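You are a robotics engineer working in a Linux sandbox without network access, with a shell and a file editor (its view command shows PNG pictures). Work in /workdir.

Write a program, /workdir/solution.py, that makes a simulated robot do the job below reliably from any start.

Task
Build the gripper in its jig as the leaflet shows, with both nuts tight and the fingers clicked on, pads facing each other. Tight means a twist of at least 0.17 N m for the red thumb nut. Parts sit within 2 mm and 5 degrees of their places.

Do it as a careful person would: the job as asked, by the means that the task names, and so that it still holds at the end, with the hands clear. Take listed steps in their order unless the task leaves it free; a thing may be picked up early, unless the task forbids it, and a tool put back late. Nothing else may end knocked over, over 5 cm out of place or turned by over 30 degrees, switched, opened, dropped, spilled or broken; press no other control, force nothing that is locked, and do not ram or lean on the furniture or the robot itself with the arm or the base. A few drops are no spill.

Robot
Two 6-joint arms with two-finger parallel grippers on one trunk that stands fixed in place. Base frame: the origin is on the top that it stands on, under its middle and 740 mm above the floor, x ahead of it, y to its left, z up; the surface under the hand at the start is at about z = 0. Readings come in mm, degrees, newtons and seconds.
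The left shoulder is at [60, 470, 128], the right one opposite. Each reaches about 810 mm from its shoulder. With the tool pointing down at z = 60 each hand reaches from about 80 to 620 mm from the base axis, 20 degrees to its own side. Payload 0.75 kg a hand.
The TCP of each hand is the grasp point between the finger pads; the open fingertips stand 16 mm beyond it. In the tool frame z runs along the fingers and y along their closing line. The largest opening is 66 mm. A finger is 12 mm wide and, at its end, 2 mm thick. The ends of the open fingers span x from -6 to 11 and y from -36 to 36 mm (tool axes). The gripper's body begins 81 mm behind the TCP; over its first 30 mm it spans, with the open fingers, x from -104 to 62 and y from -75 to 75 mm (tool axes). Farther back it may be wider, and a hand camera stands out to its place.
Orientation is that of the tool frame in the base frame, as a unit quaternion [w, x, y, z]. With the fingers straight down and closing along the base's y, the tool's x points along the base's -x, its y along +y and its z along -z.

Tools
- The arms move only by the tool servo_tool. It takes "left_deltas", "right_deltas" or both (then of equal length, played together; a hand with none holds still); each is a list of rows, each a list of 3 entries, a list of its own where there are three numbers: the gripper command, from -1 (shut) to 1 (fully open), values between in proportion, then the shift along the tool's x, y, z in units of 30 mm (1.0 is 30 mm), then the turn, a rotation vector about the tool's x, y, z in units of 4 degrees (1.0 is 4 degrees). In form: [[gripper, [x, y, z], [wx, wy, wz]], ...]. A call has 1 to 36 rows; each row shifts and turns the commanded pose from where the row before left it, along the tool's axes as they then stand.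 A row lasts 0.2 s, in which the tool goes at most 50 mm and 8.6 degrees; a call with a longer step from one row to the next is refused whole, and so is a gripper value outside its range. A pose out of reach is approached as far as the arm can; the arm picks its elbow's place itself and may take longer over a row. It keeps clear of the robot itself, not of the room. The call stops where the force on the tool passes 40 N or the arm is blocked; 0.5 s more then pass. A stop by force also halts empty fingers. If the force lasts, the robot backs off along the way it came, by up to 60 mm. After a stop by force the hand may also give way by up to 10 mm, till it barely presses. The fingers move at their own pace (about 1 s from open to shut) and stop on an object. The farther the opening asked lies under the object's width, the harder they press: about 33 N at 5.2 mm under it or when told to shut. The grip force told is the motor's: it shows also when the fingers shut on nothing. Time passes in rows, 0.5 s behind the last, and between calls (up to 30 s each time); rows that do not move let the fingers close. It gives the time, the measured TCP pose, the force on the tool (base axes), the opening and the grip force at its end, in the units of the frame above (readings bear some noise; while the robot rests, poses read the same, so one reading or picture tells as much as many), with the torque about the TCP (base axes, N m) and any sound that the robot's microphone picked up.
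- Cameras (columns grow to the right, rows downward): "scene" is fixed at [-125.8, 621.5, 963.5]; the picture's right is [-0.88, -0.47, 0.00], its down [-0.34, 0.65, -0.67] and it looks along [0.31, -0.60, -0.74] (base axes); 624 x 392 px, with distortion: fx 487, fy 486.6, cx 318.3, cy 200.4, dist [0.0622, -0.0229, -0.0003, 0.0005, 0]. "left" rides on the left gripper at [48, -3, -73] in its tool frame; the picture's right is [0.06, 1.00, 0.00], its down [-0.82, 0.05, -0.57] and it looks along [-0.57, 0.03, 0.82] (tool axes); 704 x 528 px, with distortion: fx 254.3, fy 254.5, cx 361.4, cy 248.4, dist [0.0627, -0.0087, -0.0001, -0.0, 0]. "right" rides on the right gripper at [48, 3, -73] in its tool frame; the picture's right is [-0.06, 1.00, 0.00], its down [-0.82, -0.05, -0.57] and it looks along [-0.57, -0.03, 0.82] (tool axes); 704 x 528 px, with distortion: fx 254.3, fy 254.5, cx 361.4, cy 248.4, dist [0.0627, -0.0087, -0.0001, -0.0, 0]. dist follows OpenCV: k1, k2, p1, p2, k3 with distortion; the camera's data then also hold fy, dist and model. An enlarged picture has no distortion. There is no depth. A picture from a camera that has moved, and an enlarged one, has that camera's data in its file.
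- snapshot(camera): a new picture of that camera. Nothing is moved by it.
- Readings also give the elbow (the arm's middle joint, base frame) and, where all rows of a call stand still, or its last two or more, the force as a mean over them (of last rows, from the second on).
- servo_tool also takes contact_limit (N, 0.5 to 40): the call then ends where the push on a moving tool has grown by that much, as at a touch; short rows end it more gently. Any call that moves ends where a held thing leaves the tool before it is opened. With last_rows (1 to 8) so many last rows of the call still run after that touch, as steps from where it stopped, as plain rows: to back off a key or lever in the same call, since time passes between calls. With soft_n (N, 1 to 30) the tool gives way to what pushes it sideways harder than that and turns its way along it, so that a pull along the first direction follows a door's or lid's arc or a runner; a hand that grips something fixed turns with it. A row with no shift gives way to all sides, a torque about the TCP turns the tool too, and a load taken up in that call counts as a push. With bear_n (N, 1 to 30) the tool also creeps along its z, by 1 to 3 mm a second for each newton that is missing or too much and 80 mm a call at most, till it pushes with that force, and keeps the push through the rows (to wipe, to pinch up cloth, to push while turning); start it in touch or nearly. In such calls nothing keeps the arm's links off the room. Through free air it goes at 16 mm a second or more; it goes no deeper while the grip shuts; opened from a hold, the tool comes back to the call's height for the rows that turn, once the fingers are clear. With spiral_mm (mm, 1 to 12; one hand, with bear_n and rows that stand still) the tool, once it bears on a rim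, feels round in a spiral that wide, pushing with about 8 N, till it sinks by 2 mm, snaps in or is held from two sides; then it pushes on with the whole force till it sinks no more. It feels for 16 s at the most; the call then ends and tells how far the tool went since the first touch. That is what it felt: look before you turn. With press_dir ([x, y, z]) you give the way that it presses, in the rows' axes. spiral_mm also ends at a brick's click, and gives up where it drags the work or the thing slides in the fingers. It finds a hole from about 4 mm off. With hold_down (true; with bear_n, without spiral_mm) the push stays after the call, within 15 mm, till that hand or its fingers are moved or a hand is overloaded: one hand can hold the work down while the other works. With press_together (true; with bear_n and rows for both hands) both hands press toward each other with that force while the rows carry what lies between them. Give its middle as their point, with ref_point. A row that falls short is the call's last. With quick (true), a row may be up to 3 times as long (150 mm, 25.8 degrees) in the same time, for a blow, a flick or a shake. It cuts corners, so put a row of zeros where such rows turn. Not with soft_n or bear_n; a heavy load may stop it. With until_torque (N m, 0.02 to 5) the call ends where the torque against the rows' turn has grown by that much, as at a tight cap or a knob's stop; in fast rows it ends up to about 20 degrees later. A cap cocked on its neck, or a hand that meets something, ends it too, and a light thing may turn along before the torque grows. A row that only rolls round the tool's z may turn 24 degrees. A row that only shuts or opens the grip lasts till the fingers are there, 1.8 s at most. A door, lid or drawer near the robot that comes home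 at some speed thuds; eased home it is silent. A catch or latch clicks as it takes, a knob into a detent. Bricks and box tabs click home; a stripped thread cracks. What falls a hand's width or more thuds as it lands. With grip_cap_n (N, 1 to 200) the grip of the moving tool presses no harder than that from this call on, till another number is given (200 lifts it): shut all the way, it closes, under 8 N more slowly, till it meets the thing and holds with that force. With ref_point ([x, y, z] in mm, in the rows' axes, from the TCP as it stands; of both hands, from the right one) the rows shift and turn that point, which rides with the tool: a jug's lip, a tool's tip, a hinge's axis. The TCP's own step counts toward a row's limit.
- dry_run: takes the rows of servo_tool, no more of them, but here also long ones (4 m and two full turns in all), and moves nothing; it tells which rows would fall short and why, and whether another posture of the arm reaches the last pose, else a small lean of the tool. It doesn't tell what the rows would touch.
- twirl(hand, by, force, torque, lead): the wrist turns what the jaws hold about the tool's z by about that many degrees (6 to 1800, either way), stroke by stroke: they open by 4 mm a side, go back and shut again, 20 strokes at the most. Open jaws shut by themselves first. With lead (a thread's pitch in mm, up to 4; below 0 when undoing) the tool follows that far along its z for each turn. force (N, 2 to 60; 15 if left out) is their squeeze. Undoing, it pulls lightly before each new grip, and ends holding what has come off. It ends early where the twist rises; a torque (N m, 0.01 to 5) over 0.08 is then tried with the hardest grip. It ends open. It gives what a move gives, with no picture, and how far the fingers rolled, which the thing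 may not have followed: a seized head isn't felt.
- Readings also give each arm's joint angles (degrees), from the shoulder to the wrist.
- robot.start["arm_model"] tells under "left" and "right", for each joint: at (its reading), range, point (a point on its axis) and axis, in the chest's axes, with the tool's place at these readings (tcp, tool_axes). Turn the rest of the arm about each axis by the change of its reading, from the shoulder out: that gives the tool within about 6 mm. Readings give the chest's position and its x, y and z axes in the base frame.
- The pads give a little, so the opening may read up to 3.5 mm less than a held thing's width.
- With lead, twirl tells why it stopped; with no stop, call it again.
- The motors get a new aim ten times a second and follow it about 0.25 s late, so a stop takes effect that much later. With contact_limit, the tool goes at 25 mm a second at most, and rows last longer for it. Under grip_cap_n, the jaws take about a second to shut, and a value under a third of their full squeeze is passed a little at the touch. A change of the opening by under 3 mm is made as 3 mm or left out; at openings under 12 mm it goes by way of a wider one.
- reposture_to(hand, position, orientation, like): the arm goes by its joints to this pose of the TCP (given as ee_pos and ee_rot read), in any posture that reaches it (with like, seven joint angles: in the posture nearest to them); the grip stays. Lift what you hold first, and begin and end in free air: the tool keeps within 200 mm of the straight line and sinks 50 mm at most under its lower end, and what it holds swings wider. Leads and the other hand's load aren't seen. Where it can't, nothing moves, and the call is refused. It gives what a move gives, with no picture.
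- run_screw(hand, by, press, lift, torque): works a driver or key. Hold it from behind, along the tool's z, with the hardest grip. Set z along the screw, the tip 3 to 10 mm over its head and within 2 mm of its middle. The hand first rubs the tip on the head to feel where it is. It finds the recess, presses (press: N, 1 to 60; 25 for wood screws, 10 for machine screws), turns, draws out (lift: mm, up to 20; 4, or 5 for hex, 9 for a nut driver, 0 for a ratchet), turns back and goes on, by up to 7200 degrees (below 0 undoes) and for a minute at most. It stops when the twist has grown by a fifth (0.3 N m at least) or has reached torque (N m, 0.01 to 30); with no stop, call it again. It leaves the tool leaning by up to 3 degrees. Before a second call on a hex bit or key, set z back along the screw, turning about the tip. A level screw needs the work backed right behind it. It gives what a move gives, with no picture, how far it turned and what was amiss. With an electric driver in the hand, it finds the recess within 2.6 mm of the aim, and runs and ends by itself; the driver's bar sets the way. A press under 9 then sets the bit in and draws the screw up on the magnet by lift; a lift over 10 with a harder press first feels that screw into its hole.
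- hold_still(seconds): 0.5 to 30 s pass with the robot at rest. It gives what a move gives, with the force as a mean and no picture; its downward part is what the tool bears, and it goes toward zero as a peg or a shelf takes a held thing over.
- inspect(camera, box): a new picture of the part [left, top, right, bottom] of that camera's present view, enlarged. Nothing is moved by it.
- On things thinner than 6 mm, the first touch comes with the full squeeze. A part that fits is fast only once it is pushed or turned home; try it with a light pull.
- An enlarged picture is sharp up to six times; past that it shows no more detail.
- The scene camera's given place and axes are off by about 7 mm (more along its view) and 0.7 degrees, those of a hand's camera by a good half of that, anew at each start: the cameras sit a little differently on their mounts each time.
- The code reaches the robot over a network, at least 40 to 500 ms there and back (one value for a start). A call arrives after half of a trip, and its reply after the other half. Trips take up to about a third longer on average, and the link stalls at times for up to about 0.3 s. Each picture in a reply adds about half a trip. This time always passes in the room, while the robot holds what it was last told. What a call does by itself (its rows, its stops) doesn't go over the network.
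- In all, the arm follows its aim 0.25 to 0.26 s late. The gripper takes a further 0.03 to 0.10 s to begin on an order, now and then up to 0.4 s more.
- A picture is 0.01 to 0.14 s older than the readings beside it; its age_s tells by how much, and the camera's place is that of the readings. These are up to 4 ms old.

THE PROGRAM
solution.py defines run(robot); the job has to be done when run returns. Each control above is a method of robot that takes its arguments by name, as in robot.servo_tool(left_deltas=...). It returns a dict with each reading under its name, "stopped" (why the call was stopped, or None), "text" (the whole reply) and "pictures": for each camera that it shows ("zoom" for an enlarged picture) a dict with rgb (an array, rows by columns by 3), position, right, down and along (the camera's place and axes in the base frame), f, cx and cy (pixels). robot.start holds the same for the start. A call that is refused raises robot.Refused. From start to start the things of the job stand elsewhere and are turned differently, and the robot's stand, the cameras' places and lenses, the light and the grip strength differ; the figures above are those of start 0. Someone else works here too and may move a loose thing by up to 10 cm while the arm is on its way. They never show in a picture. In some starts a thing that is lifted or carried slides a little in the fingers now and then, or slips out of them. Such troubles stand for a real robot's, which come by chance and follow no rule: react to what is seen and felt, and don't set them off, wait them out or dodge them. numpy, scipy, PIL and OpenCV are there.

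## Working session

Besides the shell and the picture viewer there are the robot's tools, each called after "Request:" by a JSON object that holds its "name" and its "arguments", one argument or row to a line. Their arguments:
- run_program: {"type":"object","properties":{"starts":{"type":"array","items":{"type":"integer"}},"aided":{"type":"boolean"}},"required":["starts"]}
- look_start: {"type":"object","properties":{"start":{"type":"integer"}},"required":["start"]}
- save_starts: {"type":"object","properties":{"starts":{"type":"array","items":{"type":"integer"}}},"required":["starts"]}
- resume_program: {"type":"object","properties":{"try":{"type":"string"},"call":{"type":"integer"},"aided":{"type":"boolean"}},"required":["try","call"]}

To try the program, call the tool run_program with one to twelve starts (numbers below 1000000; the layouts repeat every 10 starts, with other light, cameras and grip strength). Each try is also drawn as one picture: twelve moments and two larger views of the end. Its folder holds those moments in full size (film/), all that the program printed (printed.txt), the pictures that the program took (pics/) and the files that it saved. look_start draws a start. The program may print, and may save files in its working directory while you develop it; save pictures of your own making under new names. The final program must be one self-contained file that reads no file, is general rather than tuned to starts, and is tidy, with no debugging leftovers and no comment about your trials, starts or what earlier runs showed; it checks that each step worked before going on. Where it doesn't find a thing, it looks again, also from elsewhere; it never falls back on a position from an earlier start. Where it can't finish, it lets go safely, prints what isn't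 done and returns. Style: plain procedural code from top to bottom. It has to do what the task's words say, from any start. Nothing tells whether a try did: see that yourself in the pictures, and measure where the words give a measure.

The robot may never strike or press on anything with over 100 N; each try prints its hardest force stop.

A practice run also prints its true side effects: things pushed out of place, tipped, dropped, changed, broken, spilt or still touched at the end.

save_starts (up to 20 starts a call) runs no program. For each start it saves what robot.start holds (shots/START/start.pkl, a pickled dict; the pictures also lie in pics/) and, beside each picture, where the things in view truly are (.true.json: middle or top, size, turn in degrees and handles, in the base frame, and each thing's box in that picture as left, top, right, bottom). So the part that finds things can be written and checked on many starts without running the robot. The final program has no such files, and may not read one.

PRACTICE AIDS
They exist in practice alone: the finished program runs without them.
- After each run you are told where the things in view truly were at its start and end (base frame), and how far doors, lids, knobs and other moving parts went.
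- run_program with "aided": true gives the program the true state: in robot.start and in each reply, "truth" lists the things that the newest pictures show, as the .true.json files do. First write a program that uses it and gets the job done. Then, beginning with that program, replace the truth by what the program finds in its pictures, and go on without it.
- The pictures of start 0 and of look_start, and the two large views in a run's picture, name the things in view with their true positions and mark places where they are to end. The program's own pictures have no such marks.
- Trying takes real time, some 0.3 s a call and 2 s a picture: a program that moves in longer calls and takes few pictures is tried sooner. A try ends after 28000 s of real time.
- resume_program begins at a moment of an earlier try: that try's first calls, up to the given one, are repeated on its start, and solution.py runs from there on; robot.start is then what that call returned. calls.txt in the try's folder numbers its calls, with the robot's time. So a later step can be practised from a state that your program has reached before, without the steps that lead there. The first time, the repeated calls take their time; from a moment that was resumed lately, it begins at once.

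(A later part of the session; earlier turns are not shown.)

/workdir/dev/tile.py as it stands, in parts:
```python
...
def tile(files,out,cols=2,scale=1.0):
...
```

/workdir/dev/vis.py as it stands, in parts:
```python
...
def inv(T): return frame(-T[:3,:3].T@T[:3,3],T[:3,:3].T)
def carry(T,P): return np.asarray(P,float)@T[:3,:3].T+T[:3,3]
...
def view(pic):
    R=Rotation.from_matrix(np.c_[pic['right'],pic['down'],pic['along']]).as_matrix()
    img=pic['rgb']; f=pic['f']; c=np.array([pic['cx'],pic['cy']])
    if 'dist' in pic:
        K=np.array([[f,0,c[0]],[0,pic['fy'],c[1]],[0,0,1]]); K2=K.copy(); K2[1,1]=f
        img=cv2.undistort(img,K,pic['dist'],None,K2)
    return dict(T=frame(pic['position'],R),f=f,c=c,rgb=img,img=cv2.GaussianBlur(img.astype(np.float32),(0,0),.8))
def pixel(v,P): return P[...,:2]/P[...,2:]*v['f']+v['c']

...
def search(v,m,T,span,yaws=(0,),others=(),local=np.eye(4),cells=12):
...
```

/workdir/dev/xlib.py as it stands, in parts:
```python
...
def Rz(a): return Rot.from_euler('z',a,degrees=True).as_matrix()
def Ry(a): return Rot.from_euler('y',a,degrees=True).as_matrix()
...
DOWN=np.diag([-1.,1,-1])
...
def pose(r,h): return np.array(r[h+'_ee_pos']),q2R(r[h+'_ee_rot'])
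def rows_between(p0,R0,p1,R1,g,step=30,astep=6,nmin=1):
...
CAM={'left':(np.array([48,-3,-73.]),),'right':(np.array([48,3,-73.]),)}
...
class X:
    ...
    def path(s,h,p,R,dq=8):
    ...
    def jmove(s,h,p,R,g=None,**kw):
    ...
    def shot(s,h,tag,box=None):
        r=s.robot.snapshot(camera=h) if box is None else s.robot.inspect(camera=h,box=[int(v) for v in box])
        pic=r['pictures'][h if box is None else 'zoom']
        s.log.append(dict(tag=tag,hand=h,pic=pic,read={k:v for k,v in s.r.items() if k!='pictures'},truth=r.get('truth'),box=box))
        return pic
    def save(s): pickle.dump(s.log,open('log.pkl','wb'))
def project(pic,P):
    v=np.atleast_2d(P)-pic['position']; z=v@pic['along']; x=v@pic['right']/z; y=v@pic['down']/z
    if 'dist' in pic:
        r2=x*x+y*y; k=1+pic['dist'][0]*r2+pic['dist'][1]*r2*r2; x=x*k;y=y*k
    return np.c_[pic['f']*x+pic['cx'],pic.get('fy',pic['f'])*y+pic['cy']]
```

```bash
cd /workdir; cat dev/pfit.py; cat solution.py; cat dev/tile.py
```

```text
from shapes import *
import pickle,inspect,sys
from xlib import pose
from tile import tile
CAMT={'right':frame((48.5,3.3,-72.3),Rotation.from_rotvec([-26.95,-28.6,90.2],degrees=True).as_matrix())}
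def logs(*names): return sum([pickle.load(open(f'../runs/{n}/log.pkl','rb')) for n in names],[])
def jaws(l,v):
    C=inv(frame(*pose(l['read'],l['hand'])))@v['T']; g=l['read'][l['hand']+'_finger_gap']
    return [(JAW[s],inv(C)@shift(0,s*g/2,0),2.) for s in(1,-1)]
def pfit(fn,views,free,p=None,reach=(10,8,6,5,4,3,3,2,2),step=1.,prior=2.):
    p=dict({k:v.default for k,v in inspect.signature(fn).parameters.items()},**(p or {}))
    def V(p):
        S,R=fn(**p); return np.vstack(list(S)+[r[0] for r in R])
    for R in reach:
        m=model(*fn(**p),step=step); a,b,t=m['abt']
        V0=V(p); dV=np.array([(V(dict(p,**{k:p[k]+.01}))-V0)/.01 for k in free]); dP=dV[:,a]*(1-t)+dV[:,b]*t
        ms=[]
        for w in views:
            i=outline(w['v'],m,w['T'],w['oth']); P=carry(w['T'],m['P'][i])
            ms.append((i,)+match(w['v'],P,m['D'][i]@w['T'][:3,:3].T,R))
        x=np.zeros(len(free))
        for it in range(4):
            n=len(free)+6*len(views); A=np.zeros((n,n)); B=np.zeros(n); A[:len(free),:len(free)]+=np.eye(len(free))/prior**2; B[:len(free)]-=x/prior**2
            for j,(w,(i,q,nn,wt,L)) in enumerate(zip(views,ms)):
                v,T=w['v'],w['T']; Pm=m['P'][i]+np.einsum('k,kij->ij',x,dP[:,i]); P=carry(T,Pm); e=((q-pixel(v,P))*nn).sum(1)
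                G=np.c_[nn,-(nn*P[:,:2]).sum(1)/P[:,2]]*v['f']/P[:,2:]@T[:3,:3]
                J=np.c_[np.einsum('kij,ij->ik',dP[:,i],G),G,np.cross(Pm,G)*np.pi/180]
                w0=np.minimum(m['len'][i]*L/5,1); s=max(.5,R/4); W=wt*w0/(1+(e/s)**2)**2/s**2/4
                ix=np.r_[:len(free),len(free)+6*j+np.arange(6)]
                A[np.ix_(ix,ix)]+=J.T@(J*W[:,None]); B[ix]+=J.T@(W*e); A[ix[-6:],ix[-6:]]+=1/np.array([9,9,9,4,4,4.])
                w['q']=(w0*(wt>.3)*(np.abs(e)<1.2)).sum()/w0.sum()
            d=np.linalg.solve(A,B); x+=d[:len(free)]
            for j,w in enumerate(views): w['T']=w['T']@twist(d[len(free)+6*j:][:6])
        for k,dx in zip(free,x): p[k]+=dx
    sd=np.sqrt(np.diag(np.linalg.inv(A)))
    print(fn.__name__,', '.join(f'{k}={p[k]:.2f}({s:.2f})' for k,s in zip(free,sd)),'q',np.array([w['q'] for w in views]))
    return p
def show(fn,p,views,out='../v/a.png',cols=3,scale=.8):
    m=model(*fn(**p),step=1.)
    tile([draw(w['v'],[(m,w['T'])],w['oth']) for w in views],out,cols,scale)
def setup(L,tag,fn,Tw,yaws=(0,),span=20,local=np.eye(4),p={},fitit=True):
    m=model(*fn(**p)); out=[]
    for l in L:
        if l['tag']!=tag or l['box'] is None: continue
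        v=view(l['pic']); oth=jaws(l,v); T=inv(v['T'])@(Tw(l) if callable(Tw) else Tw)
        T,s=search(v,m,T,span,yaws,oth,local); T,s=search(v,m,T,span/4,(-4,-2,0,2,4),oth,local)
        T=T@local
        if fitit: T,q=fit(v,m,T,oth,reach=(16,12,8,8,5),sig=[10,10,10,3,3,3])
        out.append(dict(v=v,T=T,oth=oth,l=l))
    return out
def hop(v,m,T,oth,n=25,s=(3,3,5,3,3,2),reach=(16,10,6,4,3,2)):
    rng=np.random.default_rng(0); best=fit(v,m,T,oth,reach=reach,sig=[10,10,10,3,3,3])
    for k in range(n):
        if best[1]>.93: break
        r=fit(v,m,(best[0] if k%2 else T)@twist(rng.normal(size=6)*s),oth,reach=reach,sig=[10,10,10,3,3,3])
        if r[1]>best[1]: best=r
    return best
def rehop(fn,p,vs,**k):
    m=model(*fn(**p))
    for w in vs: w['T'],w['q']=hop(w['v'],m,w['T'],w['oth'],**k)
import sys,time; sys.path.insert(0,'/workdir/dev')
from xlib import *
def run(robot):
    out=open('out.txt','w'); sys.stdout=out
    x=X(robot); h='right'
    x.jmove(h,np.array([270,-300,200.]),DOWN)
    for g in (1,.45,0,-.4,-.7,-1):
        x.jmove(h,x.C[h][0],DOWN,g); x.r=robot.hold_still(seconds=1); print(x.r['right_finger_gap'])
        x.shot(h,'fing')
        x.shot(h,'fingz',[230,120,490,315])
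    x.g[h]=1
    def panel(y,s): return np.array([372+s*.451+(y+69)*.035,y,s*.892])
    for tag,y,s,w in (('above',-210,50,75),('done',-69,50,60),('9',70,50,60),('6',-20,135,55),('5',82,135,55),('7',-120,135,55),('8',-220,135,55)):
        c=panel(y,s); R=Ry(-28)@DOWN if s>100 else Ry(-15)@DOWN
        d=R@np.array([-np.sin(np.radians(28)),0,np.cos(np.radians(28))])
        p=c-d*210-R@CAM[h][0]
        if y>0: h='left'
        else: h='right'
        o='left' if h=='right' else 'right'
        if abs(x.C[o][0][1])<290: x.jmove(o,np.array([280,np.sign(SH[o][1])*350.,200]),DOWN)
        x.jmove(h,p,R)
        pic=x.shot(h,tag,[200,80,520,320]) if tag=='above' else None
        cam=dict(position=pose(x.r,h)[0]+R@CAM[h][0]); k=w/210*254
        x.shot(h,tag,[361-k*1.33,217-k,361+k*1.33,217+k])
    h='right'
    c=np.array([104,-9,10.])
    for a,tilt,dist in ((170,-10,150),(120,-35,150)):
        R=Rz(a)@Ry(tilt)@DOWN
        d=R@np.array([-np.sin(np.radians(24)),0,np.cos(np.radians(24))])
        x.jmove(h,c-d*dist-R@CAM[h][0],R)
        x.shot(h,'pinion',[361-60,200-45,361+60,200+45])
    c=np.array([182,-18,8.])
    for a,tilt,dist in ((170,-10,230),(90,-25,200),(20,0,220)):
        R=Rz(a)@Ry(tilt)@DOWN
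        d=R@np.array([-np.sin(np.radians(15)),0,np.cos(np.radians(15))])
        x.jmove(h,c-d*dist-R@CAM[h][0],R)
        x.shot(h,'jig',[361-160,155-120,361+160,155+120])
    x.shot(h,'full',[0,0,704,528])
    x.save(); out.close()
import sys,cv2,numpy as np
def tile(files,out,cols=2,scale=1.0):
    ims=[cv2.imread(f) if isinstance(f,str) else f for f in files]
    ims=[cv2.resize(i,None,fx=scale,fy=scale,interpolation=cv2.INTER_AREA if scale<1 else cv2.INTER_CUBIC) for i in ims]
    h=max(i.shape[0] for i in ims); w=max(i.shape[1] for i in ims)
    rows=(len(ims)+cols-1)//cols
    o=np.zeros((rows*h,cols*w,3),np.uint8)
    for k,i in enumerate(ims):
        o[k//cols*h:k//cols*h+i.shape[0],k%cols*w:k%cols*w+i.shape[1]]=i
    cv2.imwrite(out,o)
if __name__=='__main__':
    tile(sys.argv[4:],sys.argv[1],int(sys.argv[2]),float(sys.argv[3]))
```

View /workdir/start0/pics/000_scene.png

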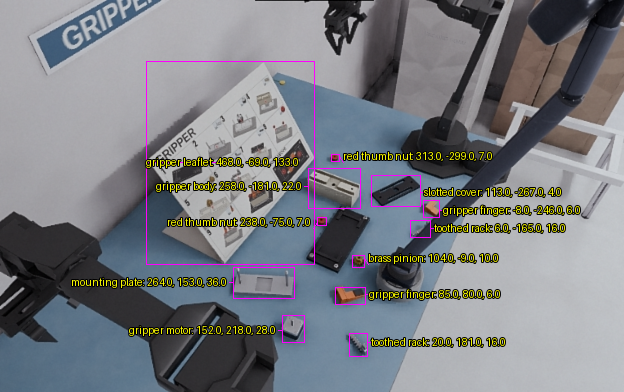

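```bash
cd /workdir; ls shots/0 shots/0/pics runs/007_start0 runs/007_start0/pics; python -c "
import json,glob
for f in sorted(glob.glob('shots/0/pics/*scene*.true.json'))[:1]:
    print(json.dumps(json.load(open(f)))[:3000])
"; nproc; free -m
```

```text
runs/007_start0:
calls.txt
film
film.png
log.pkl
out.txt
pics
printed.txt
solution.py

runs/007_start0/pics:
000_left.json
000_left.png
000_right.json
000_right.png
000_scene.json
000_scene.png
004_right.json
004_right.png
005_zoom.json
005_zoom.png
009_right.json
009_right.png
010_zoom.json
010_zoom.png
013_right.json
013_right.png
014_zoom.json
014_zoom.png
018_right.json
018_right.png
019_zoom.json
019_zoom.png
022_right.json
022_right.png
023_zoom.json
023_zoom.png
027_right.json
027_right.png
028_zoom.json
028_zoom.png
030_zoom.json
030_zoom.png
031_zoom.json
031_zoom.png
033_zoom.json
033_zoom.png
037_zoom.json
037_zoom.png
041_zoom.json
041_zoom.png
044_zoom.json
044_zoom.png
048_zoom.json
048_zoom.png
050_zoom.json
050_zoom.png
053_zoom.json
053_zoom.png
055_zoom.json
055_zoom.png
057_zoom.json
057_zoom.png
060_zoom.json
060_zoom.png
062_zoom.json
062_zoom.png
063_zoom.json
063_zoom.png

shots/0:
pics
start.pkl

shots/0/pics:
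000_left.json
000_left.png
000_left.true.json
000_right.json
000_right.png
000_right.true.json
000_scene.json
000_scene.png
000_scene.true.json
{"time_s": 0.0, "things": [{"name": "mounting plate", "centre": [264.0, 153.0, 36.0], "size": [130.0, 48.0, 72.0], "yaw": 24.0, "tilt": 0, "foot_top_z": [0.0, 72.0], "box": [233, 267, 294, 298]}, {"name": "gripper motor", "centre": [152.0, 218.0, 28.0], "size": [35.0, 35.0, 55.0], "yaw": 4.0, "tilt": 0, "foot_top_z": [0.0, 55.0], "box": [282, 315, 304, 342]}, {"name": "gripper body", "centre": [258.0, -181.0, 22.0], "size": [130.0, 48.0, 44.0], "yaw": 180.0, "tilt": 0, "foot_top_z": [0.0, 45.0], "box": [308, 168, 360, 208]}, {"name": "brass pinion", "centre": [104.0, -9.0, 10.0], "size": [27.0, 27.0, 20.0], "yaw": -82.0, "tilt": 0, "foot_top_z": [0.0, 20.0], "box": [352, 255, 364, 267]}, {"name": "slotted cover", "centre": [113.0, -267.0, 4.0], "size": [130.0, 48.0, 8.0], "yaw": -120.0, "tilt": 0, "foot_top_z": [0.0, 8.0], "box": [371, 175, 420, 206]}, {"name": "toothed rack", "centre": [20.0, 181.0, 16.0], "size": [53.0, 10.0, 32.0], "yaw": -27.0, "tilt": 0, "foot_top_z": [0.0, 32.0], "box": [349, 333, 367, 356]}, {"name": "toothed rack", "centre": [6.0, -165.0, 16.0], "size": [53.0, 10.0, 32.0], "yaw": 57.0, "tilt": 0, "foot_top_z": [0.0, 32.0], "box": [410, 220, 430, 237]}, {"name": "red thumb nut", "centre": [313.0, -299.0, 7.0], "size": [22.0, 22.0, 14.0], "yaw": -98.0, "tilt": 0, "foot_top_z": [0.0, 14.0], "box": [331, 154, 339, 161]}, {"name": "gripper finger", "centre": [-8.0, -246.0, 6.0], "size": [19.0, 33.0, 58.0], "yaw": 170.0, "tilt": 103, "foot_top_z": [-10.0, 22.0], "box": [423, 200, 439, 217]}, {"name": "red thumb nut", "centre": [238.0, -75.0, 7.0], "size": [22.0, 22.0, 14.0], "yaw": -178.0, "tilt": 0, "foot_top_z":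 [0.0, 14.0], "box": [317, 217, 326, 225]}, {"name": "gripper finger", "centre": [85.0, 80.0, 6.0], "size": [19.0, 33.0, 58.0], "yaw": -131.0, "tilt": 103, "foot_top_z": [-10.0, 22.0], "box": [335, 287, 365, 304]}, {"name": "gripper leaflet", "centre": [468.0, -69.0, 133.0], "size": [420.0, 193.0, 265.0], "yaw": -92.0, "tilt": 0, "foot_top_z": [0.0, 265.0], "box": [146, 61, 314, 264]}]}
2
               total        used        free      shared  buff/cache   available
Mem:            3984         314        3704          13         180        3670
Swap:              0           0           0
```

```bash
cd /workdir/dev; cat > t8.py <<'E'
from vis import *
import pickle,json
from tile import tile
ims=[]
for s in range(10):
    st=pickle.load(open(f'../shots/{s}/start.pkl','rb')); v=view(st['pictures']['scene'])
    xs=np.arange(480,-220,-1.75); ys=np.arange(480,-480,-1.75)
    X,Y=np.meshgrid(xs,ys,indexing='ij'); P=np.stack([X,Y,0*X+4],-1)
    u=pixel(v,carry(inv(v['T']),P)).astype(np.float32)
    im=cv2.remap(v['rgb'][:,:,::-1],u[...,0],u[...,1],cv2.INTER_CUBIC)
    th=json.load(open(f'../shots/{s}/pics/000_scene.true.json'))['things']
    def px(x,y): return (int((480-y)/1.75),int((480-x)/1.75))
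    for t in th: cv2.putText(im,t['name'].split()[-1][:3],px(*t['centre'][:2]),0,.4,(0,255,255),1)
    cv2.circle(im,px(0,0),int(45/1.75),(0,0,255),1)
    cv2.putText(im,f"{s} n={len(th)} cam {v['T'][:3,3].round()}",(5,15),0,.5,(0,0,255),1)
    ims.append(im)
tile(ims[:6],'../v/a.png',3,1);tile(ims[6:],'../v/b.png',2,1)
E
python t8.py
```

```text
(no output)
```

View /workdir/v/a.png

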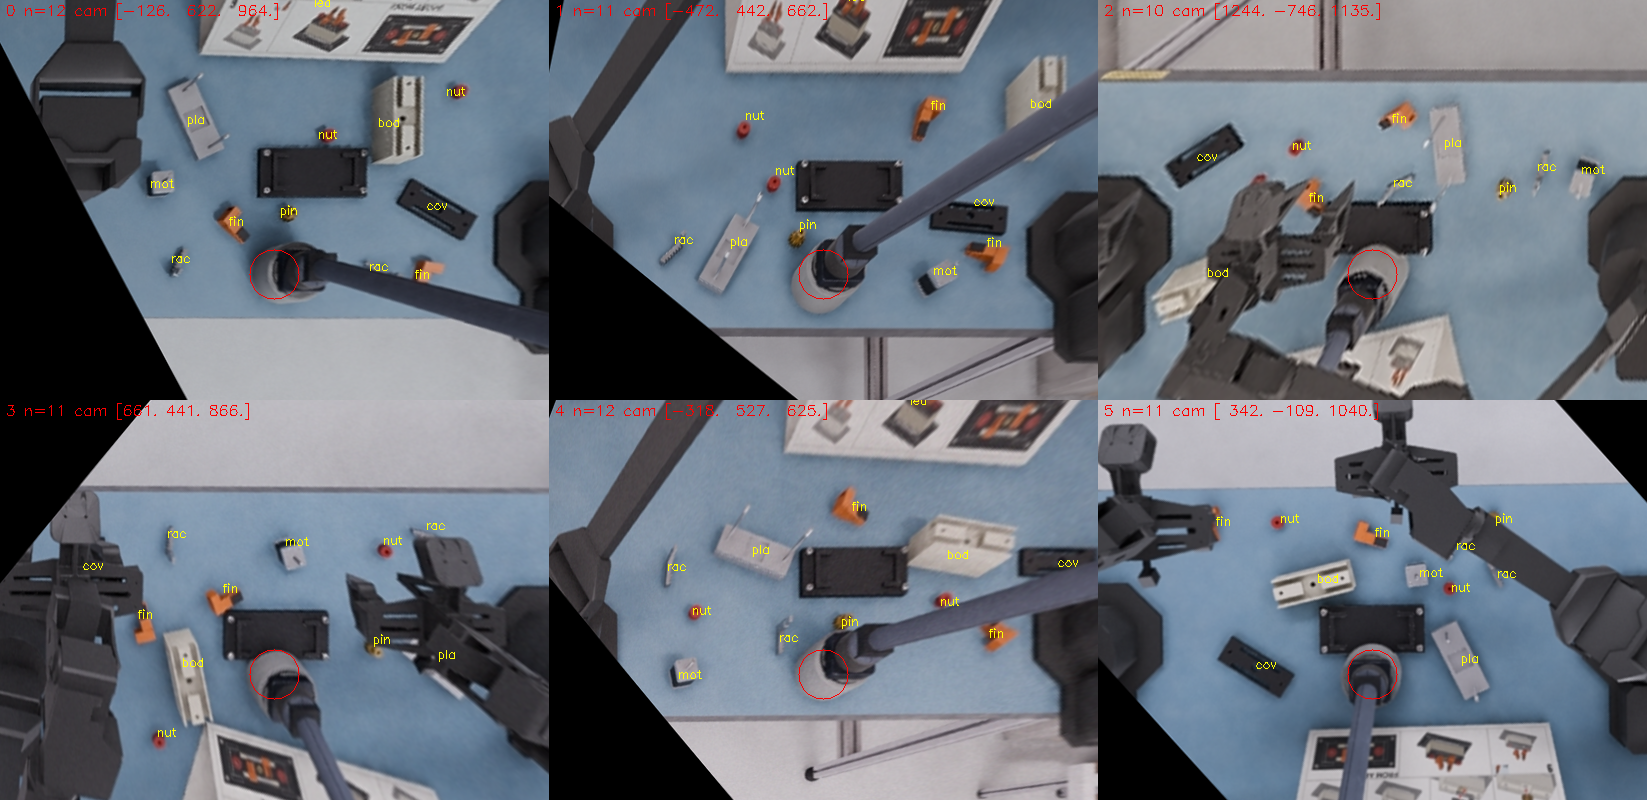

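View /workdir/v/b.png

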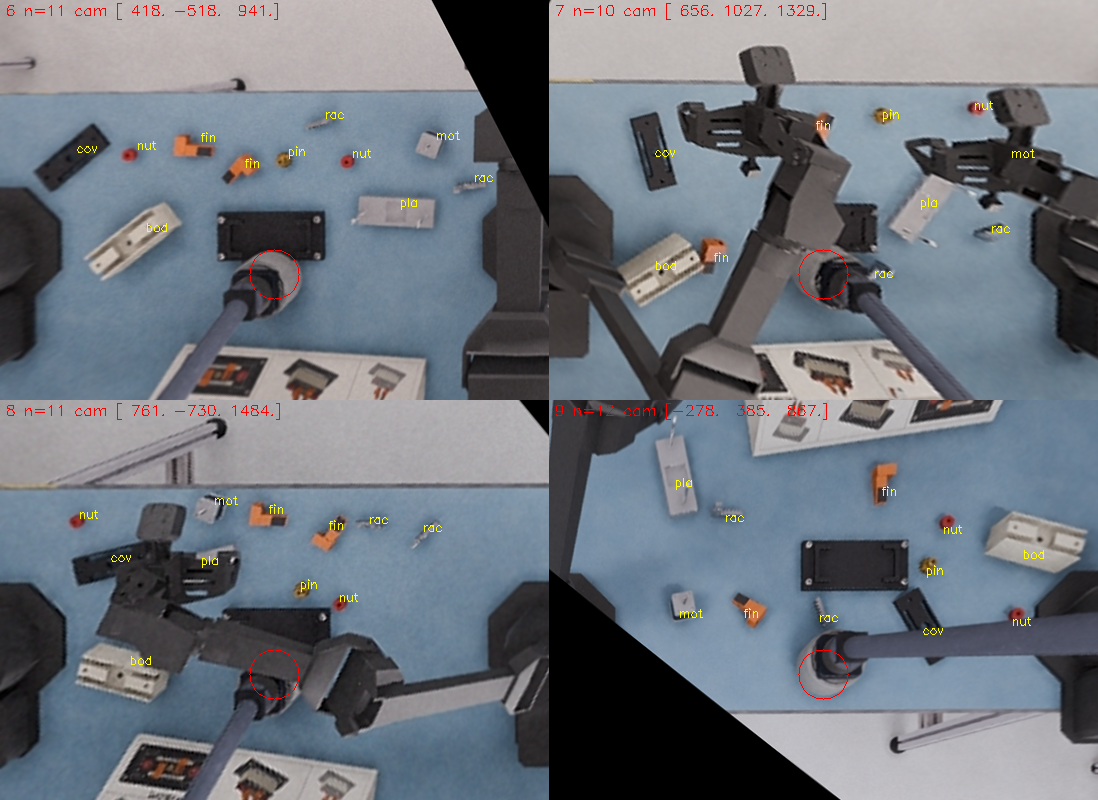

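```bash
cd /workdir; cat > solution.py <<'E'
import sys,time; sys.path.insert(0,'/workdir/dev')
from xlib import *
def run(robot):
    out=open('out.txt','w'); sys.stdout=out
    x=X(robot); h='right'
    x.jmove('left',np.array([250,400,250.]),DOWN)
    def dry(p,R):
        p0,R0=x.C[h]
        rows=rows_between(p0,R0,np.array(p,float),R,1,step=20,astep=8)
        r=robot.dry_run(right_deltas=rows)
        print(p,len(rows),r['text'][:600].replace('\n',' | '))
    for a in (0,90,-90,180):
        R=Rz(a)@DOWN
        x.jmove(h,np.array([220,-100,150.]),R)
        print('yaw',a)
        for p in ([72,0,100],[72,0,30],[40,0,100],[0,0,100],[72,-53,80]): dry(p,R)
    # pictures of the right gripper from the left hand
    x.jmove(h,np.array([250,-60,120.]),Rz(90)@DOWN)
    R=Rz(-90)@Ry(-90-30)@DOWN
    x.jmove('left',np.array([250,130,200.]),R)
    for a in (90,0,180):
        x.jmove(h,np.array([250,-100,120.]),Rz(a)@DOWN)
        x.shot('left','grip%d'%a,[0,0,704,528]); x.log[-1]['other']=pose(x.r,h)
        x.shot('scene','grip%d'%a,[0,0,624,392])
    x.save(); out.close()
E
python - <<'E'
import sys; sys.path.insert(0,'dev')
from xlib import *
print(Rz(-90)@Ry(-120)@DOWN)
import pickle
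st=pickle.load(open('shots/5/start.pkl','rb')); print(st['text'][:1500]); print(st['arm_model']['right'])
E
```

```text
[[ 0.    1.    0.  ]
 [-0.5   0.   -0.87]
 [-0.87  0.    0.5 ]]
time_s: 0.0
left_ee_pos: [286.9, 208.3, 310.1]
left_ee_rot: [-0.004, 0.001, 1.0, 0.004]
left_wrist_force: [-0.5, -0.2, -0.1]
left_torque: [0.05, 0.0, 0.0]
left_finger_gap: 65.9
left_grasp_force: 0.0
left_joint angles: [49.1, 0.0, 0.0, 74.1, 0.0, 106.4, 49.0]
left_elbow: [99.0, 425.0, 427.9]
right_ee_pos: [347.3, -67.6, 222.3]
right_ee_rot: [-0.004, -0.001, 1.0, -0.006]
right_wrist_force: [-0.2, -1.1, -0.7]
right_torque: [0.01, -0.02, 0.02]
right_finger_gap: 65.9
right_grasp_force: 0.2
right_joint angles: [54.4, 30.8, 0.0, 46.3, 0.0, 103.7, 54.3]
right_elbow: [179.0, -303.0, 354.8]
chest position: [-0.1, 0.1, 127.9]
chest axes: [[1.0, 0.0, 0.0], [0.0, 1.0, 0.0], [0.0, 0.0, 1.0]]
{'at': [54.45, 30.82, 0.0, 46.33, 0.05, 103.69, 54.31], 'range': [[-175.0, 175.0], [-104.0, 70.0], [0.0, 0.0], [2.0, 178.0], [-175.0, 175.0], [-105.0, 126.0], [-175.0, 175.0]], 'point': [[60.0, -470.0, -48.0], [60.0, -470.0, 0.0], [60.0, -470.0, 0.0], [179.1, -303.3, 227.2], [292.5, -144.7, 271.7], [349.2, -65.4, 293.9], [348.2, -66.6, 189.2]], 'axis': [[0.0, 0.0, 1.0], [-0.8136, 0.5815, 0.0], [0.0, 0.0, 0.0], [-0.8136, 0.5815, 0.0], [0.5669, 0.7932, 0.2224], [-0.8137, 0.5813, 0.0008], [-0.0091, -0.0114, -0.9999]], 'slides': [False, False, False, False, False, False, False], 'tcp': [347.4, -67.7, 94.2], 'tool_axes': [[-1.0, -0.0017, 0.0083], [-0.0018, 0.9999, -0.0114], [-0.0083, -0.0114, -0.9999]]}
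```

```bash
cd /workdir; sed -i 's/R=Rz(-90)@Ry(-90-30)@DOWN/R=Rz(-70)@Ry(-85)@DOWN/; s/np.array(\[250,130,200.\])/np.array([200,90,150.])/' solution.py; cat solution.py | grep -n "Rz(-70)"
```

```text
19:    R=Rz(-70)@Ry(-85)@DOWN
```

Request:
{"name": "run_program", "arguments": {
  "starts": [5],
  "aided": true
}}

```text
start 5: the program ran to its end; ended at 39 s after 36 calls; force stops 0; side effects: none; picture: runs/008_start5/film.png
truly, at the start (base frame, mm): mounting plate middle [20.0, -154.0, 36.0], turned 26.0 degrees; gripper motor middle [172.0, -80.0, 28.0], turned 7.0 degrees; gripper body middle [160.0, 97.0, 22.0], turned -77.0 degrees; brass pinion middle [266.0, -214.0, 10.0], turned -84.0 degrees; slotted cover middle [11.0, 205.0, 4.0], turned -123.0 degrees; toothed rack middle [218.0, -146.0, 16.0], turned 156.0 degrees; toothed rack middle [170.0, -217.0, 16.0], turned -153.0 degrees; red thumb nut middle [145.0, -136.0, 7.0], turned -176.0 degrees; gripper finger middle [261.0, 275.0, 6.0], turned -164.0 degrees; red thumb nut middle [265.0, 162.0, 7.0], turned -179.0 degrees; gripper finger middle [241.0, -3.0, 6.0], turned -109.0 degrees
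truly, at the end (base frame, mm): mounting plate middle [20.0, -154.0, 36.0], turned 26.0 degrees; gripper motor middle [172.0, -80.0, 28.0], turned 7.0 degrees; gripper body middle [160.0, 97.0, 22.0], turned -77.0 degrees; brass pinion middle [266.0, -214.0, 10.0], turned -84.0 degrees; slotted cover middle [11.0, 205.0, 4.0], turned -123.0 degrees; toothed rack middle [218.0, -146.0, 16.0], turned 156.0 degrees; toothed rack middle [170.0, -217.0, 16.0], turned -153.0 degrees; red thumb nut middle [145.0, -136.0, 7.0], turned -176.0 degrees; gripper finger middle [261.0, 275.0, 6.0], turned -164.0 degrees; red thumb nut middle [265.0, 162.0, 7.0], turned -179.0 degrees; gripper finger middle [241.0, -3.0, 6.0], turned -109.0 degrees; gripper leaflet middle [-194.0, -100.0, 133.0], turned 91.0 degrees
```

```bash
cd /workdir; cut -c1-420 runs/008_start5/out.txt; cd dev; python - <<'E'
import pickle
from tile import tile
L=pickle.load(open('../runs/008_start5/log.pkl','rb'))
tile([l['pic']['rgb'][:,:,::-1] for l in L[0::2]+L[1::2]],'../v/a.png',3,.8)
E
```

```text
1.7 left p [252.8 398.6 247.7] err [ 2.8 -1.4 -2.3] [0.   0.46 0.  ] None []
3.3 right p [ 220.5 -100.3  142.2] err [ 0.5 -0.3 -7.8] [-1.15  0.46 -0.11] None []
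yaw 0
[72, 0, 100] 10 every row is in reach
[72, 0, 30] 11 right hand would fall short: row 11 (row 11: the arm would meet the robot's body; short by 4.0 mm and 0.0 degrees; no clear posture reaches the last pose from here; it does with the tool turned by [-15.0, 0.0, 0.0] degrees about the base axes)
[40, 0, 100] 11 right hand would fall short: row 11 (row 11: the arm would meet the robot's body; short by 12.0 mm and 0.0 degrees; no clear posture reaches the last pose from here; it does with the tool turned by [-15.0, 0.0, 0.0] degrees about the base axes)
[0, 0, 100] 13 right hand would fall short: row 11, 12, 13 (row 11: the arm would meet the robot's body; short by 12.0 mm and 0.0 degrees; no clear posture reaches the last pose from here)
[72, -53, 80] 9 every row is in reach
6.7 right p [ 220.5 -101.3  142.7] err [ 0.5 -1.3 -7.3] [-1.05  0.08 -0.16] None []
yaw 90
[72, 0, 100] 10 every row is in reach
[72, 0, 30] 11 right hand would fall short: row 10, 11 (row 10: the arm would meet the robot's body; short by 9.0 mm and 0.0 degrees; no clear posture reaches the last pose from here)
[40, 0, 100] 11 right hand would fall short: row 10, 11 (row 10: the arm would meet the robot's body; short by 11.0 mm and 0.0 degrees; no clear posture reaches the last pose from here)
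[0, 0, 100] 13 right hand would fall short: row 10, 11, 12, 13 (row 10: the arm would meet the robot's body; short by 10.0 mm and 0.0 degrees; no clear posture reaches the last pose from here)
[72, -53, 80] 9 every row is in reach
12.6 right p [ 219.7 -100.7  144.5] err [-0.3 -0.7 -5.5] [-0.97 -0.    0.49] None []
yaw -90
[72, 0, 100] 10 right hand would fall short: row 9, 10 (row 9: joint 6 at its end (1 is at the shoulder); short by 9.0 mm and 0.0 degrees; no clear posture reaches the last pose from here; it does with the tool turned by [0.0, 15.0, 0.0] degrees about the base axes)
[72, 0, 30] 11 right hand would fall short: row 10, 11 (row 10: joint 6 at its end (1 is at the shoulder); short by 11.0 mm and 1.0 degrees; no clear posture reaches the last pose from here)
[40, 0, 100] 11 right hand would fall short: row 9, 10, 11 (row 9: joint 6 at its end (1 is at the shoulder); short by 21.0 mm and 1.0 degrees; no clear posture reaches the last pose from here)
[0, 0, 100] 13 right hand would fall short: row 8, 9, 10, 11, 12, 13 (row 8: joint 6 at its end (1 is at the shoulder); short by 9.0 mm and 0.0 degrees; no clear posture reaches the last pose from here)
[72, -53, 80] 9 right hand would fall short: row 9 (row 9: joint 6 at its end (1 is at the shoulder); short by 20.0 mm and 1.0 degrees; no clear posture reaches the last pose from here; it does with the tool turned by [0.0, 15.0, 0.0] degrees about the base axes)
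20.9 right p [ 220.4 -100.   145.7] err [ 0.4  0.  -4.3] [-0.46 -0.23 -0.46] None []
yaw 180
[72, 0, 100] 10 right hand would fall short: row 9, 10 (row 9: the arm would meet the robot's body; short by 3.0 mm and 0.0 degrees; no clear posture reaches the last pose from here; it does with the tool turned by [-11.0, 11.0, 0.0] degrees about the base axes)
[72, 0, 30] 11 right hand would fall short: row 9, 10, 11 (row 9: the arm would meet the robot's body; short by 9.0 mm and 0.0 degrees; no clear posture reaches the last pose from here; it does with the tool turned by [30.0, 0.0, 0.0] degrees about the base axes)
[40, 0, 100] 11 right hand would fall short: row 9, 10, 11 (row 9: the arm would meet the robot's body; short by 15.0 mm and 0.0 degrees; no clear posture reaches the last pose from here; it does with the tool turned by [30.0, 0.0, 0.0] degrees about the base axes)
[0, 0, 100] 13 right hand would fall short: row 9, 10, 11, 12, 13 (row 9: the arm would meet the robot's body; short by 9.0 mm and 0.0 degrees; no clear posture reaches the last pose from here)
[72, -53, 80] 9 every row is in reach
24.3 right p [249.1 -62.6 124.4] err [-0.9 -2.6  4.4] [ 0.16 -0.49  0.49] None []
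28.3 left p [197.6 101.4 154.6] err [-2.4 11.4  4.6] [ 3.73 -0.54  2.  ] None ['left hand out of reach, approached as far as the arm can: row 14 (row 14: joint 4, 6 at its end (1 is at the shoulder); short by 12.0 mm and 4.0 degrees)']
29.2 right p [250.3 -98.  111.6] err [ 0.3  2.  -8.4] [-1.05  0.08  0.  ] None []
32.5 right p [249.5 -99.9 113.1] err [-0.5  0.1 -6.9] [-0.8   0.34  0.57] None []
38.2 right p [ 250.2 -100.7  114.6] err [ 0.2 -0.7 -5.4] [-0.92  0.23 -0.46] None []
```

View /workdir/v/a.png

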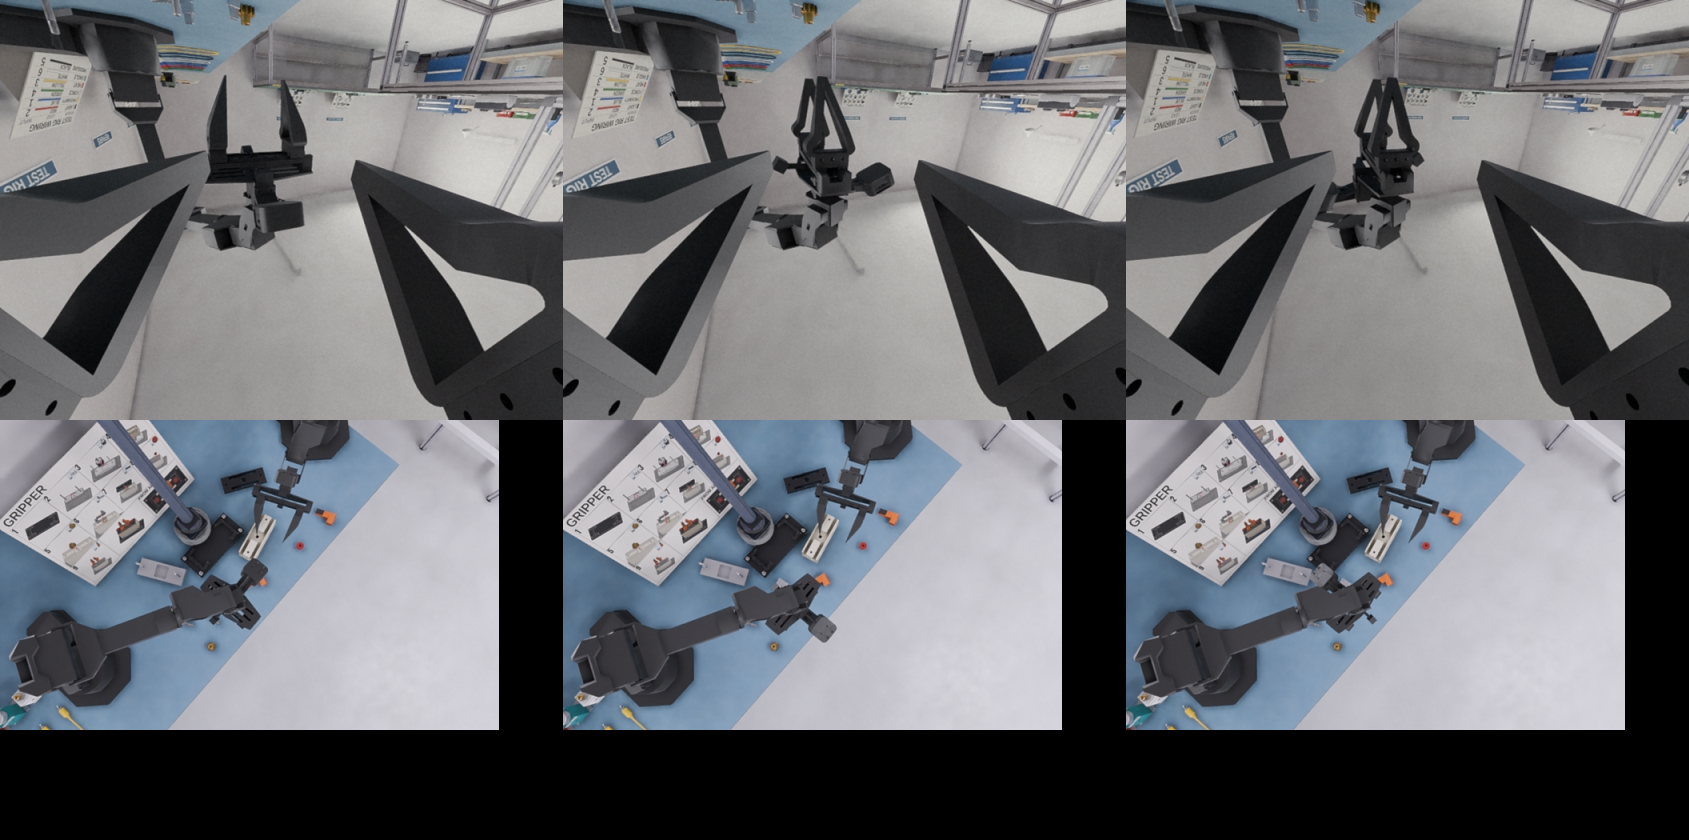

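```bash
cd /workdir; cat > solution.py <<'E'
import sys,time,re; sys.path.insert(0,'/workdir/dev')
from xlib import *
def run(robot):
    out=open('out.txt','w'); sys.stdout=out
    x=X(robot); h='right'
    x.jmove('left',np.array([250,400,250.]),DOWN)
    def probe(z,R,az,g):
        u=np.array([np.cos(np.radians(az)),np.sin(np.radians(az)),0])
        p0,R0=x.C[h]; lo=170
        for step in (8,1):
            p=u*lo+[0,0,z]
            rows=rows_between(p0,R0,p,R,g,step=60,astep=20); n=len(rows)
            rows+=[[g,list(R.T@-u*step/30),[0,0,0]]]*(21 if step>1 else 10)
            t=robot.dry_run(right_deltas=rows)['text']
            m=re.search(r'short: row (\d+)',t)
            if not m: return 0
            if 'body' not in t: return -1
            k=int(m.group(1))-n
            if k<1: return 999
            lo-=step*(k-1)
        return lo
    t0=time.time()
    for g in (1,-1):
        for a in (0,90,180):
            x.jmove(h,np.array([200,-120,150.]),Rz(a)@DOWN,g)
            for az in ((0,-45,-90) if g>0 else (0,)):
                print('g',g,'yaw',a,'az',az,[probe(z,Rz(a+az)@DOWN,az,g) for z in (17,25,35,45,55,65,80,100,130,200)],time.time()-t0)
    x.g[h]=1
    c=np.array([40,0,30.])
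    for a,tilt,dist in ((0,-25,220),(90,-25,220),(180,-10,220),(135,-50,220)):
        R=Rz(a)@Ry(tilt)@DOWN
        d=R@np.array([-np.sin(np.radians(15)),0,np.cos(np.radians(15))])
        if a==0: continue
        x.jmove(h,c-d*dist-R@CAM[h][0],R)
        x.shot(h,'mast',[361-200,155-150,361+200,155+150])
    x.save(); out.close()
E
```

```text
(no output)
```

Request:
{"name": "run_program", "arguments": {
  "starts": [5],
  "aided": true
}}

```text
start 5: the program ran to its end; ended at 56 s after 243 calls; force stops 0; side effects: none; picture: runs/009_start5/film.png
truly, at the start (base frame, mm): mounting plate middle [20.0, -154.0, 36.0], turned 26.0 degrees; gripper motor middle [172.0, -80.0, 28.0], turned 7.0 degrees; gripper body middle [160.0, 97.0, 22.0], turned -77.0 degrees; brass pinion middle [266.0, -214.0, 10.0], turned -84.0 degrees; slotted cover middle [11.0, 205.0, 4.0], turned -123.0 degrees; toothed rack middle [218.0, -146.0, 16.0], turned 156.0 degrees; toothed rack middle [170.0, -217.0, 16.0], turned -153.0 degrees; red thumb nut middle [145.0, -136.0, 7.0], turned -176.0 degrees; gripper finger middle [261.0, 275.0, 6.0], turned -164.0 degrees; red thumb nut middle [265.0, 162.0, 7.0], turned -179.0 degrees; gripper finger middle [241.0, -3.0, 6.0], turned -109.0 degrees
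truly, at the end (base frame, mm): mounting plate middle [20.0, -154.0, 36.0], turned 26.0 degrees; gripper motor middle [172.0, -80.0, 28.0], turned 7.0 degrees; gripper body middle [160.0, 97.0, 22.0], turned -77.0 degrees; brass pinion middle [266.0, -214.0, 10.0], turned -84.0 degrees; slotted cover middle [11.0, 205.0, 4.0], turned -123.0 degrees; toothed rack middle [218.0, -146.0, 16.0], turned 156.0 degrees; gripper finger middle [261.0, 275.0, 6.0], turned -164.0 degrees; red thumb nut middle [265.0, 162.0, 7.0], turned -179.0 degrees; gripper finger middle [241.0, -3.0, 6.0], turned -109.0 degrees; gripper leaflet middle [-194.0, -100.0, 133.0], turned 91.0 degrees
```

```bash
cd /workdir; cut -c1-300 runs/009_start5/out.txt; cd dev; python - <<'E'
import pickle
from tile import tile
L=pickle.load(open('../runs/009_start5/log.pkl','rb'))
tile([l['pic']['rgb'][:,:,::-1] for l in L],'../v/a.png',3,.8)
E
```

```text
1.7 left p [252.8 398.3 247.6] err [ 2.8 -1.7 -2.4] [-0.11  0.46 -0.11] None []
3.2 right p [ 201.5 -120.1  143.8] err [ 1.5 -0.1 -6.2] [-0.69  0.11  0.  ] None []
g 1 yaw 0 az 0 [75, 72, 70, 65, 63, 999, 0, 999, 0, 16] 14.531130075454712
g 1 yaw 0 az -45 [86, 80, 72, 70, 66, 62, 56, 46, 13, 6] 26.4673490524292
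g 1 yaw 0 az -90 [-1, -1, -1, -1, -1, -1, -1, -1, -1, -1] 33.48830437660217
11.8 right p [ 199.7 -121.9  143.7] err [-0.3 -1.9 -6.3] [-0.81  0.16 -0.16] None []
g 1 yaw 90 az 0 [99, 97, 0, 0, 0, 0, 0, 0, 0, 32] 50.25582981109619
g 1 yaw 90 az -45 [103, 100, 96, 92, 88, 81, 76, 72, 63, 38] 62.5019474029541
g 1 yaw 90 az -90 [999, 103, 99, 94, 92, 92, 91, 87, 76, 27] 75.05685186386108
21.7 right p [ 199.8 -121.2  146.3] err [-0.2 -1.2 -3.7] [-0.46  0.   -0.34] None []
g 1 yaw 180 az 0 [0, 0, 0, 0, 999, 102, 999, 89, 999, 999] 90.55715155601501
g 1 yaw 180 az -45 [999, 120, 117, 114, 112, 109, 999, 999, 999, 999] 103.69744539260864
g 1 yaw 180 az -90 [132, 132, 131, 999, 128, 125, 120, 111, 47, 43] 117.81920099258423
33.9 right p [ 200.4 -120.8  147.5] err [ 0.4 -0.8 -2.5] [-0.23 -0.34  0.57] None []
g -1 yaw 0 az 0 [75, 72, 70, 65, 63, 999, 0, 0, 0, 16] 136.61504745483398
39.0 right p [ 199.8 -121.4  148.1] err [-0.2 -1.4 -1.9] [-0.41 -0.24 -0.49] None []
g -1 yaw 90 az 0 [94, 87, 999, 0, 0, 999, 0, 0, 0, 32] 152.42590236663818
44.2 right p [ 199.8 -120.9  148.7] err [-0.2 -0.9 -1.3] [-0.34 -0.34 -0.23] None []
g -1 yaw 180 az 0 [0, 0, 0, 0, 999, 102, 999, 89, 999, 999] 166.3025336265564
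49.6 right p [ 43.3 -65.9 146.2] err [ 0.3   1.16 -6.45] [-1.   -1.04  0.19] None []
53.0 right p [ 72.7   0.1 169.7] err [-0.33 -2.9   3.87] [ 0.44 -1.05 -0.27] None []
55.7 right p [122.2 -75.9 106.8] err [ 0.45  1.61 -6.02] [-0.88 -0.11  0.76] None []
```

View /workdir/v/a.png

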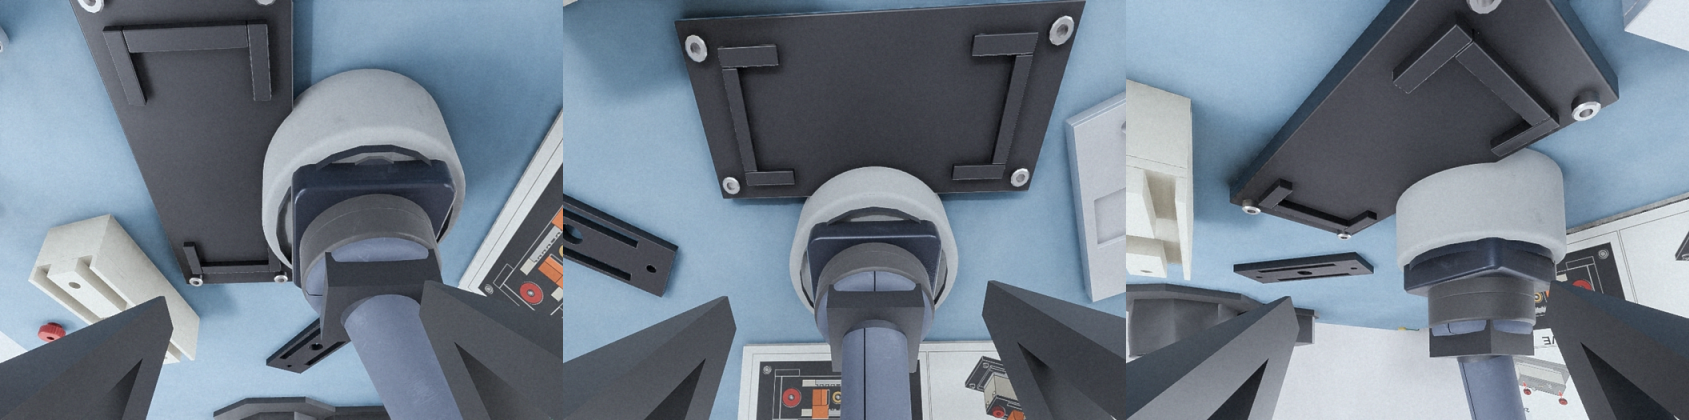

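```bash
cd /workdir; cat > solution.py <<'E'
import sys,time,re,os; sys.path.insert(0,'/workdir/dev')
from xlib import *
JIG={0:(178,-65),1:(155,-45),2:(82,-10),3:(70,0),4:(178,-52),5:(78,0),6:(68,5),7:(80,0),8:(72,-5),9:(190,-55)}
def run(robot):
    out=open('out.txt','w'); sys.stdout=out; t0=time.time(); print(t0)
    s=int(os.getcwd().split('start')[-1]); c=np.array([*JIG[s%10],8.])
    x=X(robot); S={'left':1,'right':-1}
    for h in S:
        if x.C[h][0][2]<240: x.jmove(h,x.C[h][0]*[1,1,0]+[0,0,240],x.C[h][1])
    for h in sorted(S,key=lambda h:-abs(x.C[h][0][1])): x.jmove(h,np.array([200,340*S[h],240.]),Rz(-60*S[h])@DOWN)
    def jig(h,p,R,tag='jig'):
        if x.jmove(h,np.array(p,float),R) is None: return
        x.r=robot.hold_still(seconds=.5)
        p,R=pose(x.r,h); ax=np.array([[0,1,0],[-.82,0,-.57],[-.57,0,.82]]).T; ax=R@Rz(3.4*S[h]*-1)@ax
        pic=dict(position=p+R@CAM[h][0],right=ax[:,0],down=ax[:,1],along=ax[:,2],f=254,cx=361,cy=248)
        u=project(pic,c+[[a,b,0] for a in(-55,55) for b in (-105,105)])
        lo=np.maximum(u.min(0),0); hi=np.minimum(u.max(0),[704,528]); m=(lo+hi)/2; w=min(max((hi-lo)/[4,3])/2,88); m=np.clip(m,[4*w,3*w],[704-4*w,528-3*w])
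        x.shot(h,tag,[m[0]-4*w,m[1]-3*w,m[0]+4*w,m[1]+3*w])
    for h in S:
        for y in (340,200,60):
            x.jmove(h,np.array([120,y*S[h],240.]),Rz(-90*S[h])@DOWN); x.r=robot.hold_still(seconds=.5); x.shot(h,'survey')
        views=[(90,0,140),(180,0,140),(0,0,140)]
        if s in (0,4,9): views=[(90,0,140),(135,0,110),(180,0,110),(200,-15,140),(90,-25,100),(90,15,130),(45,0,110),(0,0,110),(-45,0,140),(-75,0,120),(0,-25,110),(0,0,180),(90,0,180),(90,0,100)]
        for a,t,z in views:
            R=Rz(-a*S[h])@Ry(t)@DOWN
            d=R@np.array([-np.sin(np.radians(7)),0,np.cos(np.radians(7))]); o=R@CAM[h][0]
            k=(z+o[2]-8)/-d[2]
            jig(h,c-d*k-o,R)
        if s in (0,4,9):
            p,R=x.C[h]; R=Rz(-90*S[h])@DOWN; p=c+[0,-25*S[h],110]
            for d,a in (((25,0,0),0),((-25,0,0),0),((0,25,0),0),((0,-25,0),0),((0,0,25),0),((0,0,-20),0),((0,0,0),12),((0,0,0),-12)):
                x.jmove(h,p+d,Rz(a)@R); jig(h,p,R,'hyst')
        x.jmove(h,np.array([200,340*S[h],240.]),Rz(-60*S[h])@DOWN)
    x.shot('scene','scene')
    print(time.time()-t0)
    x.save(); out.close()
E
```

```text
(no output)
```

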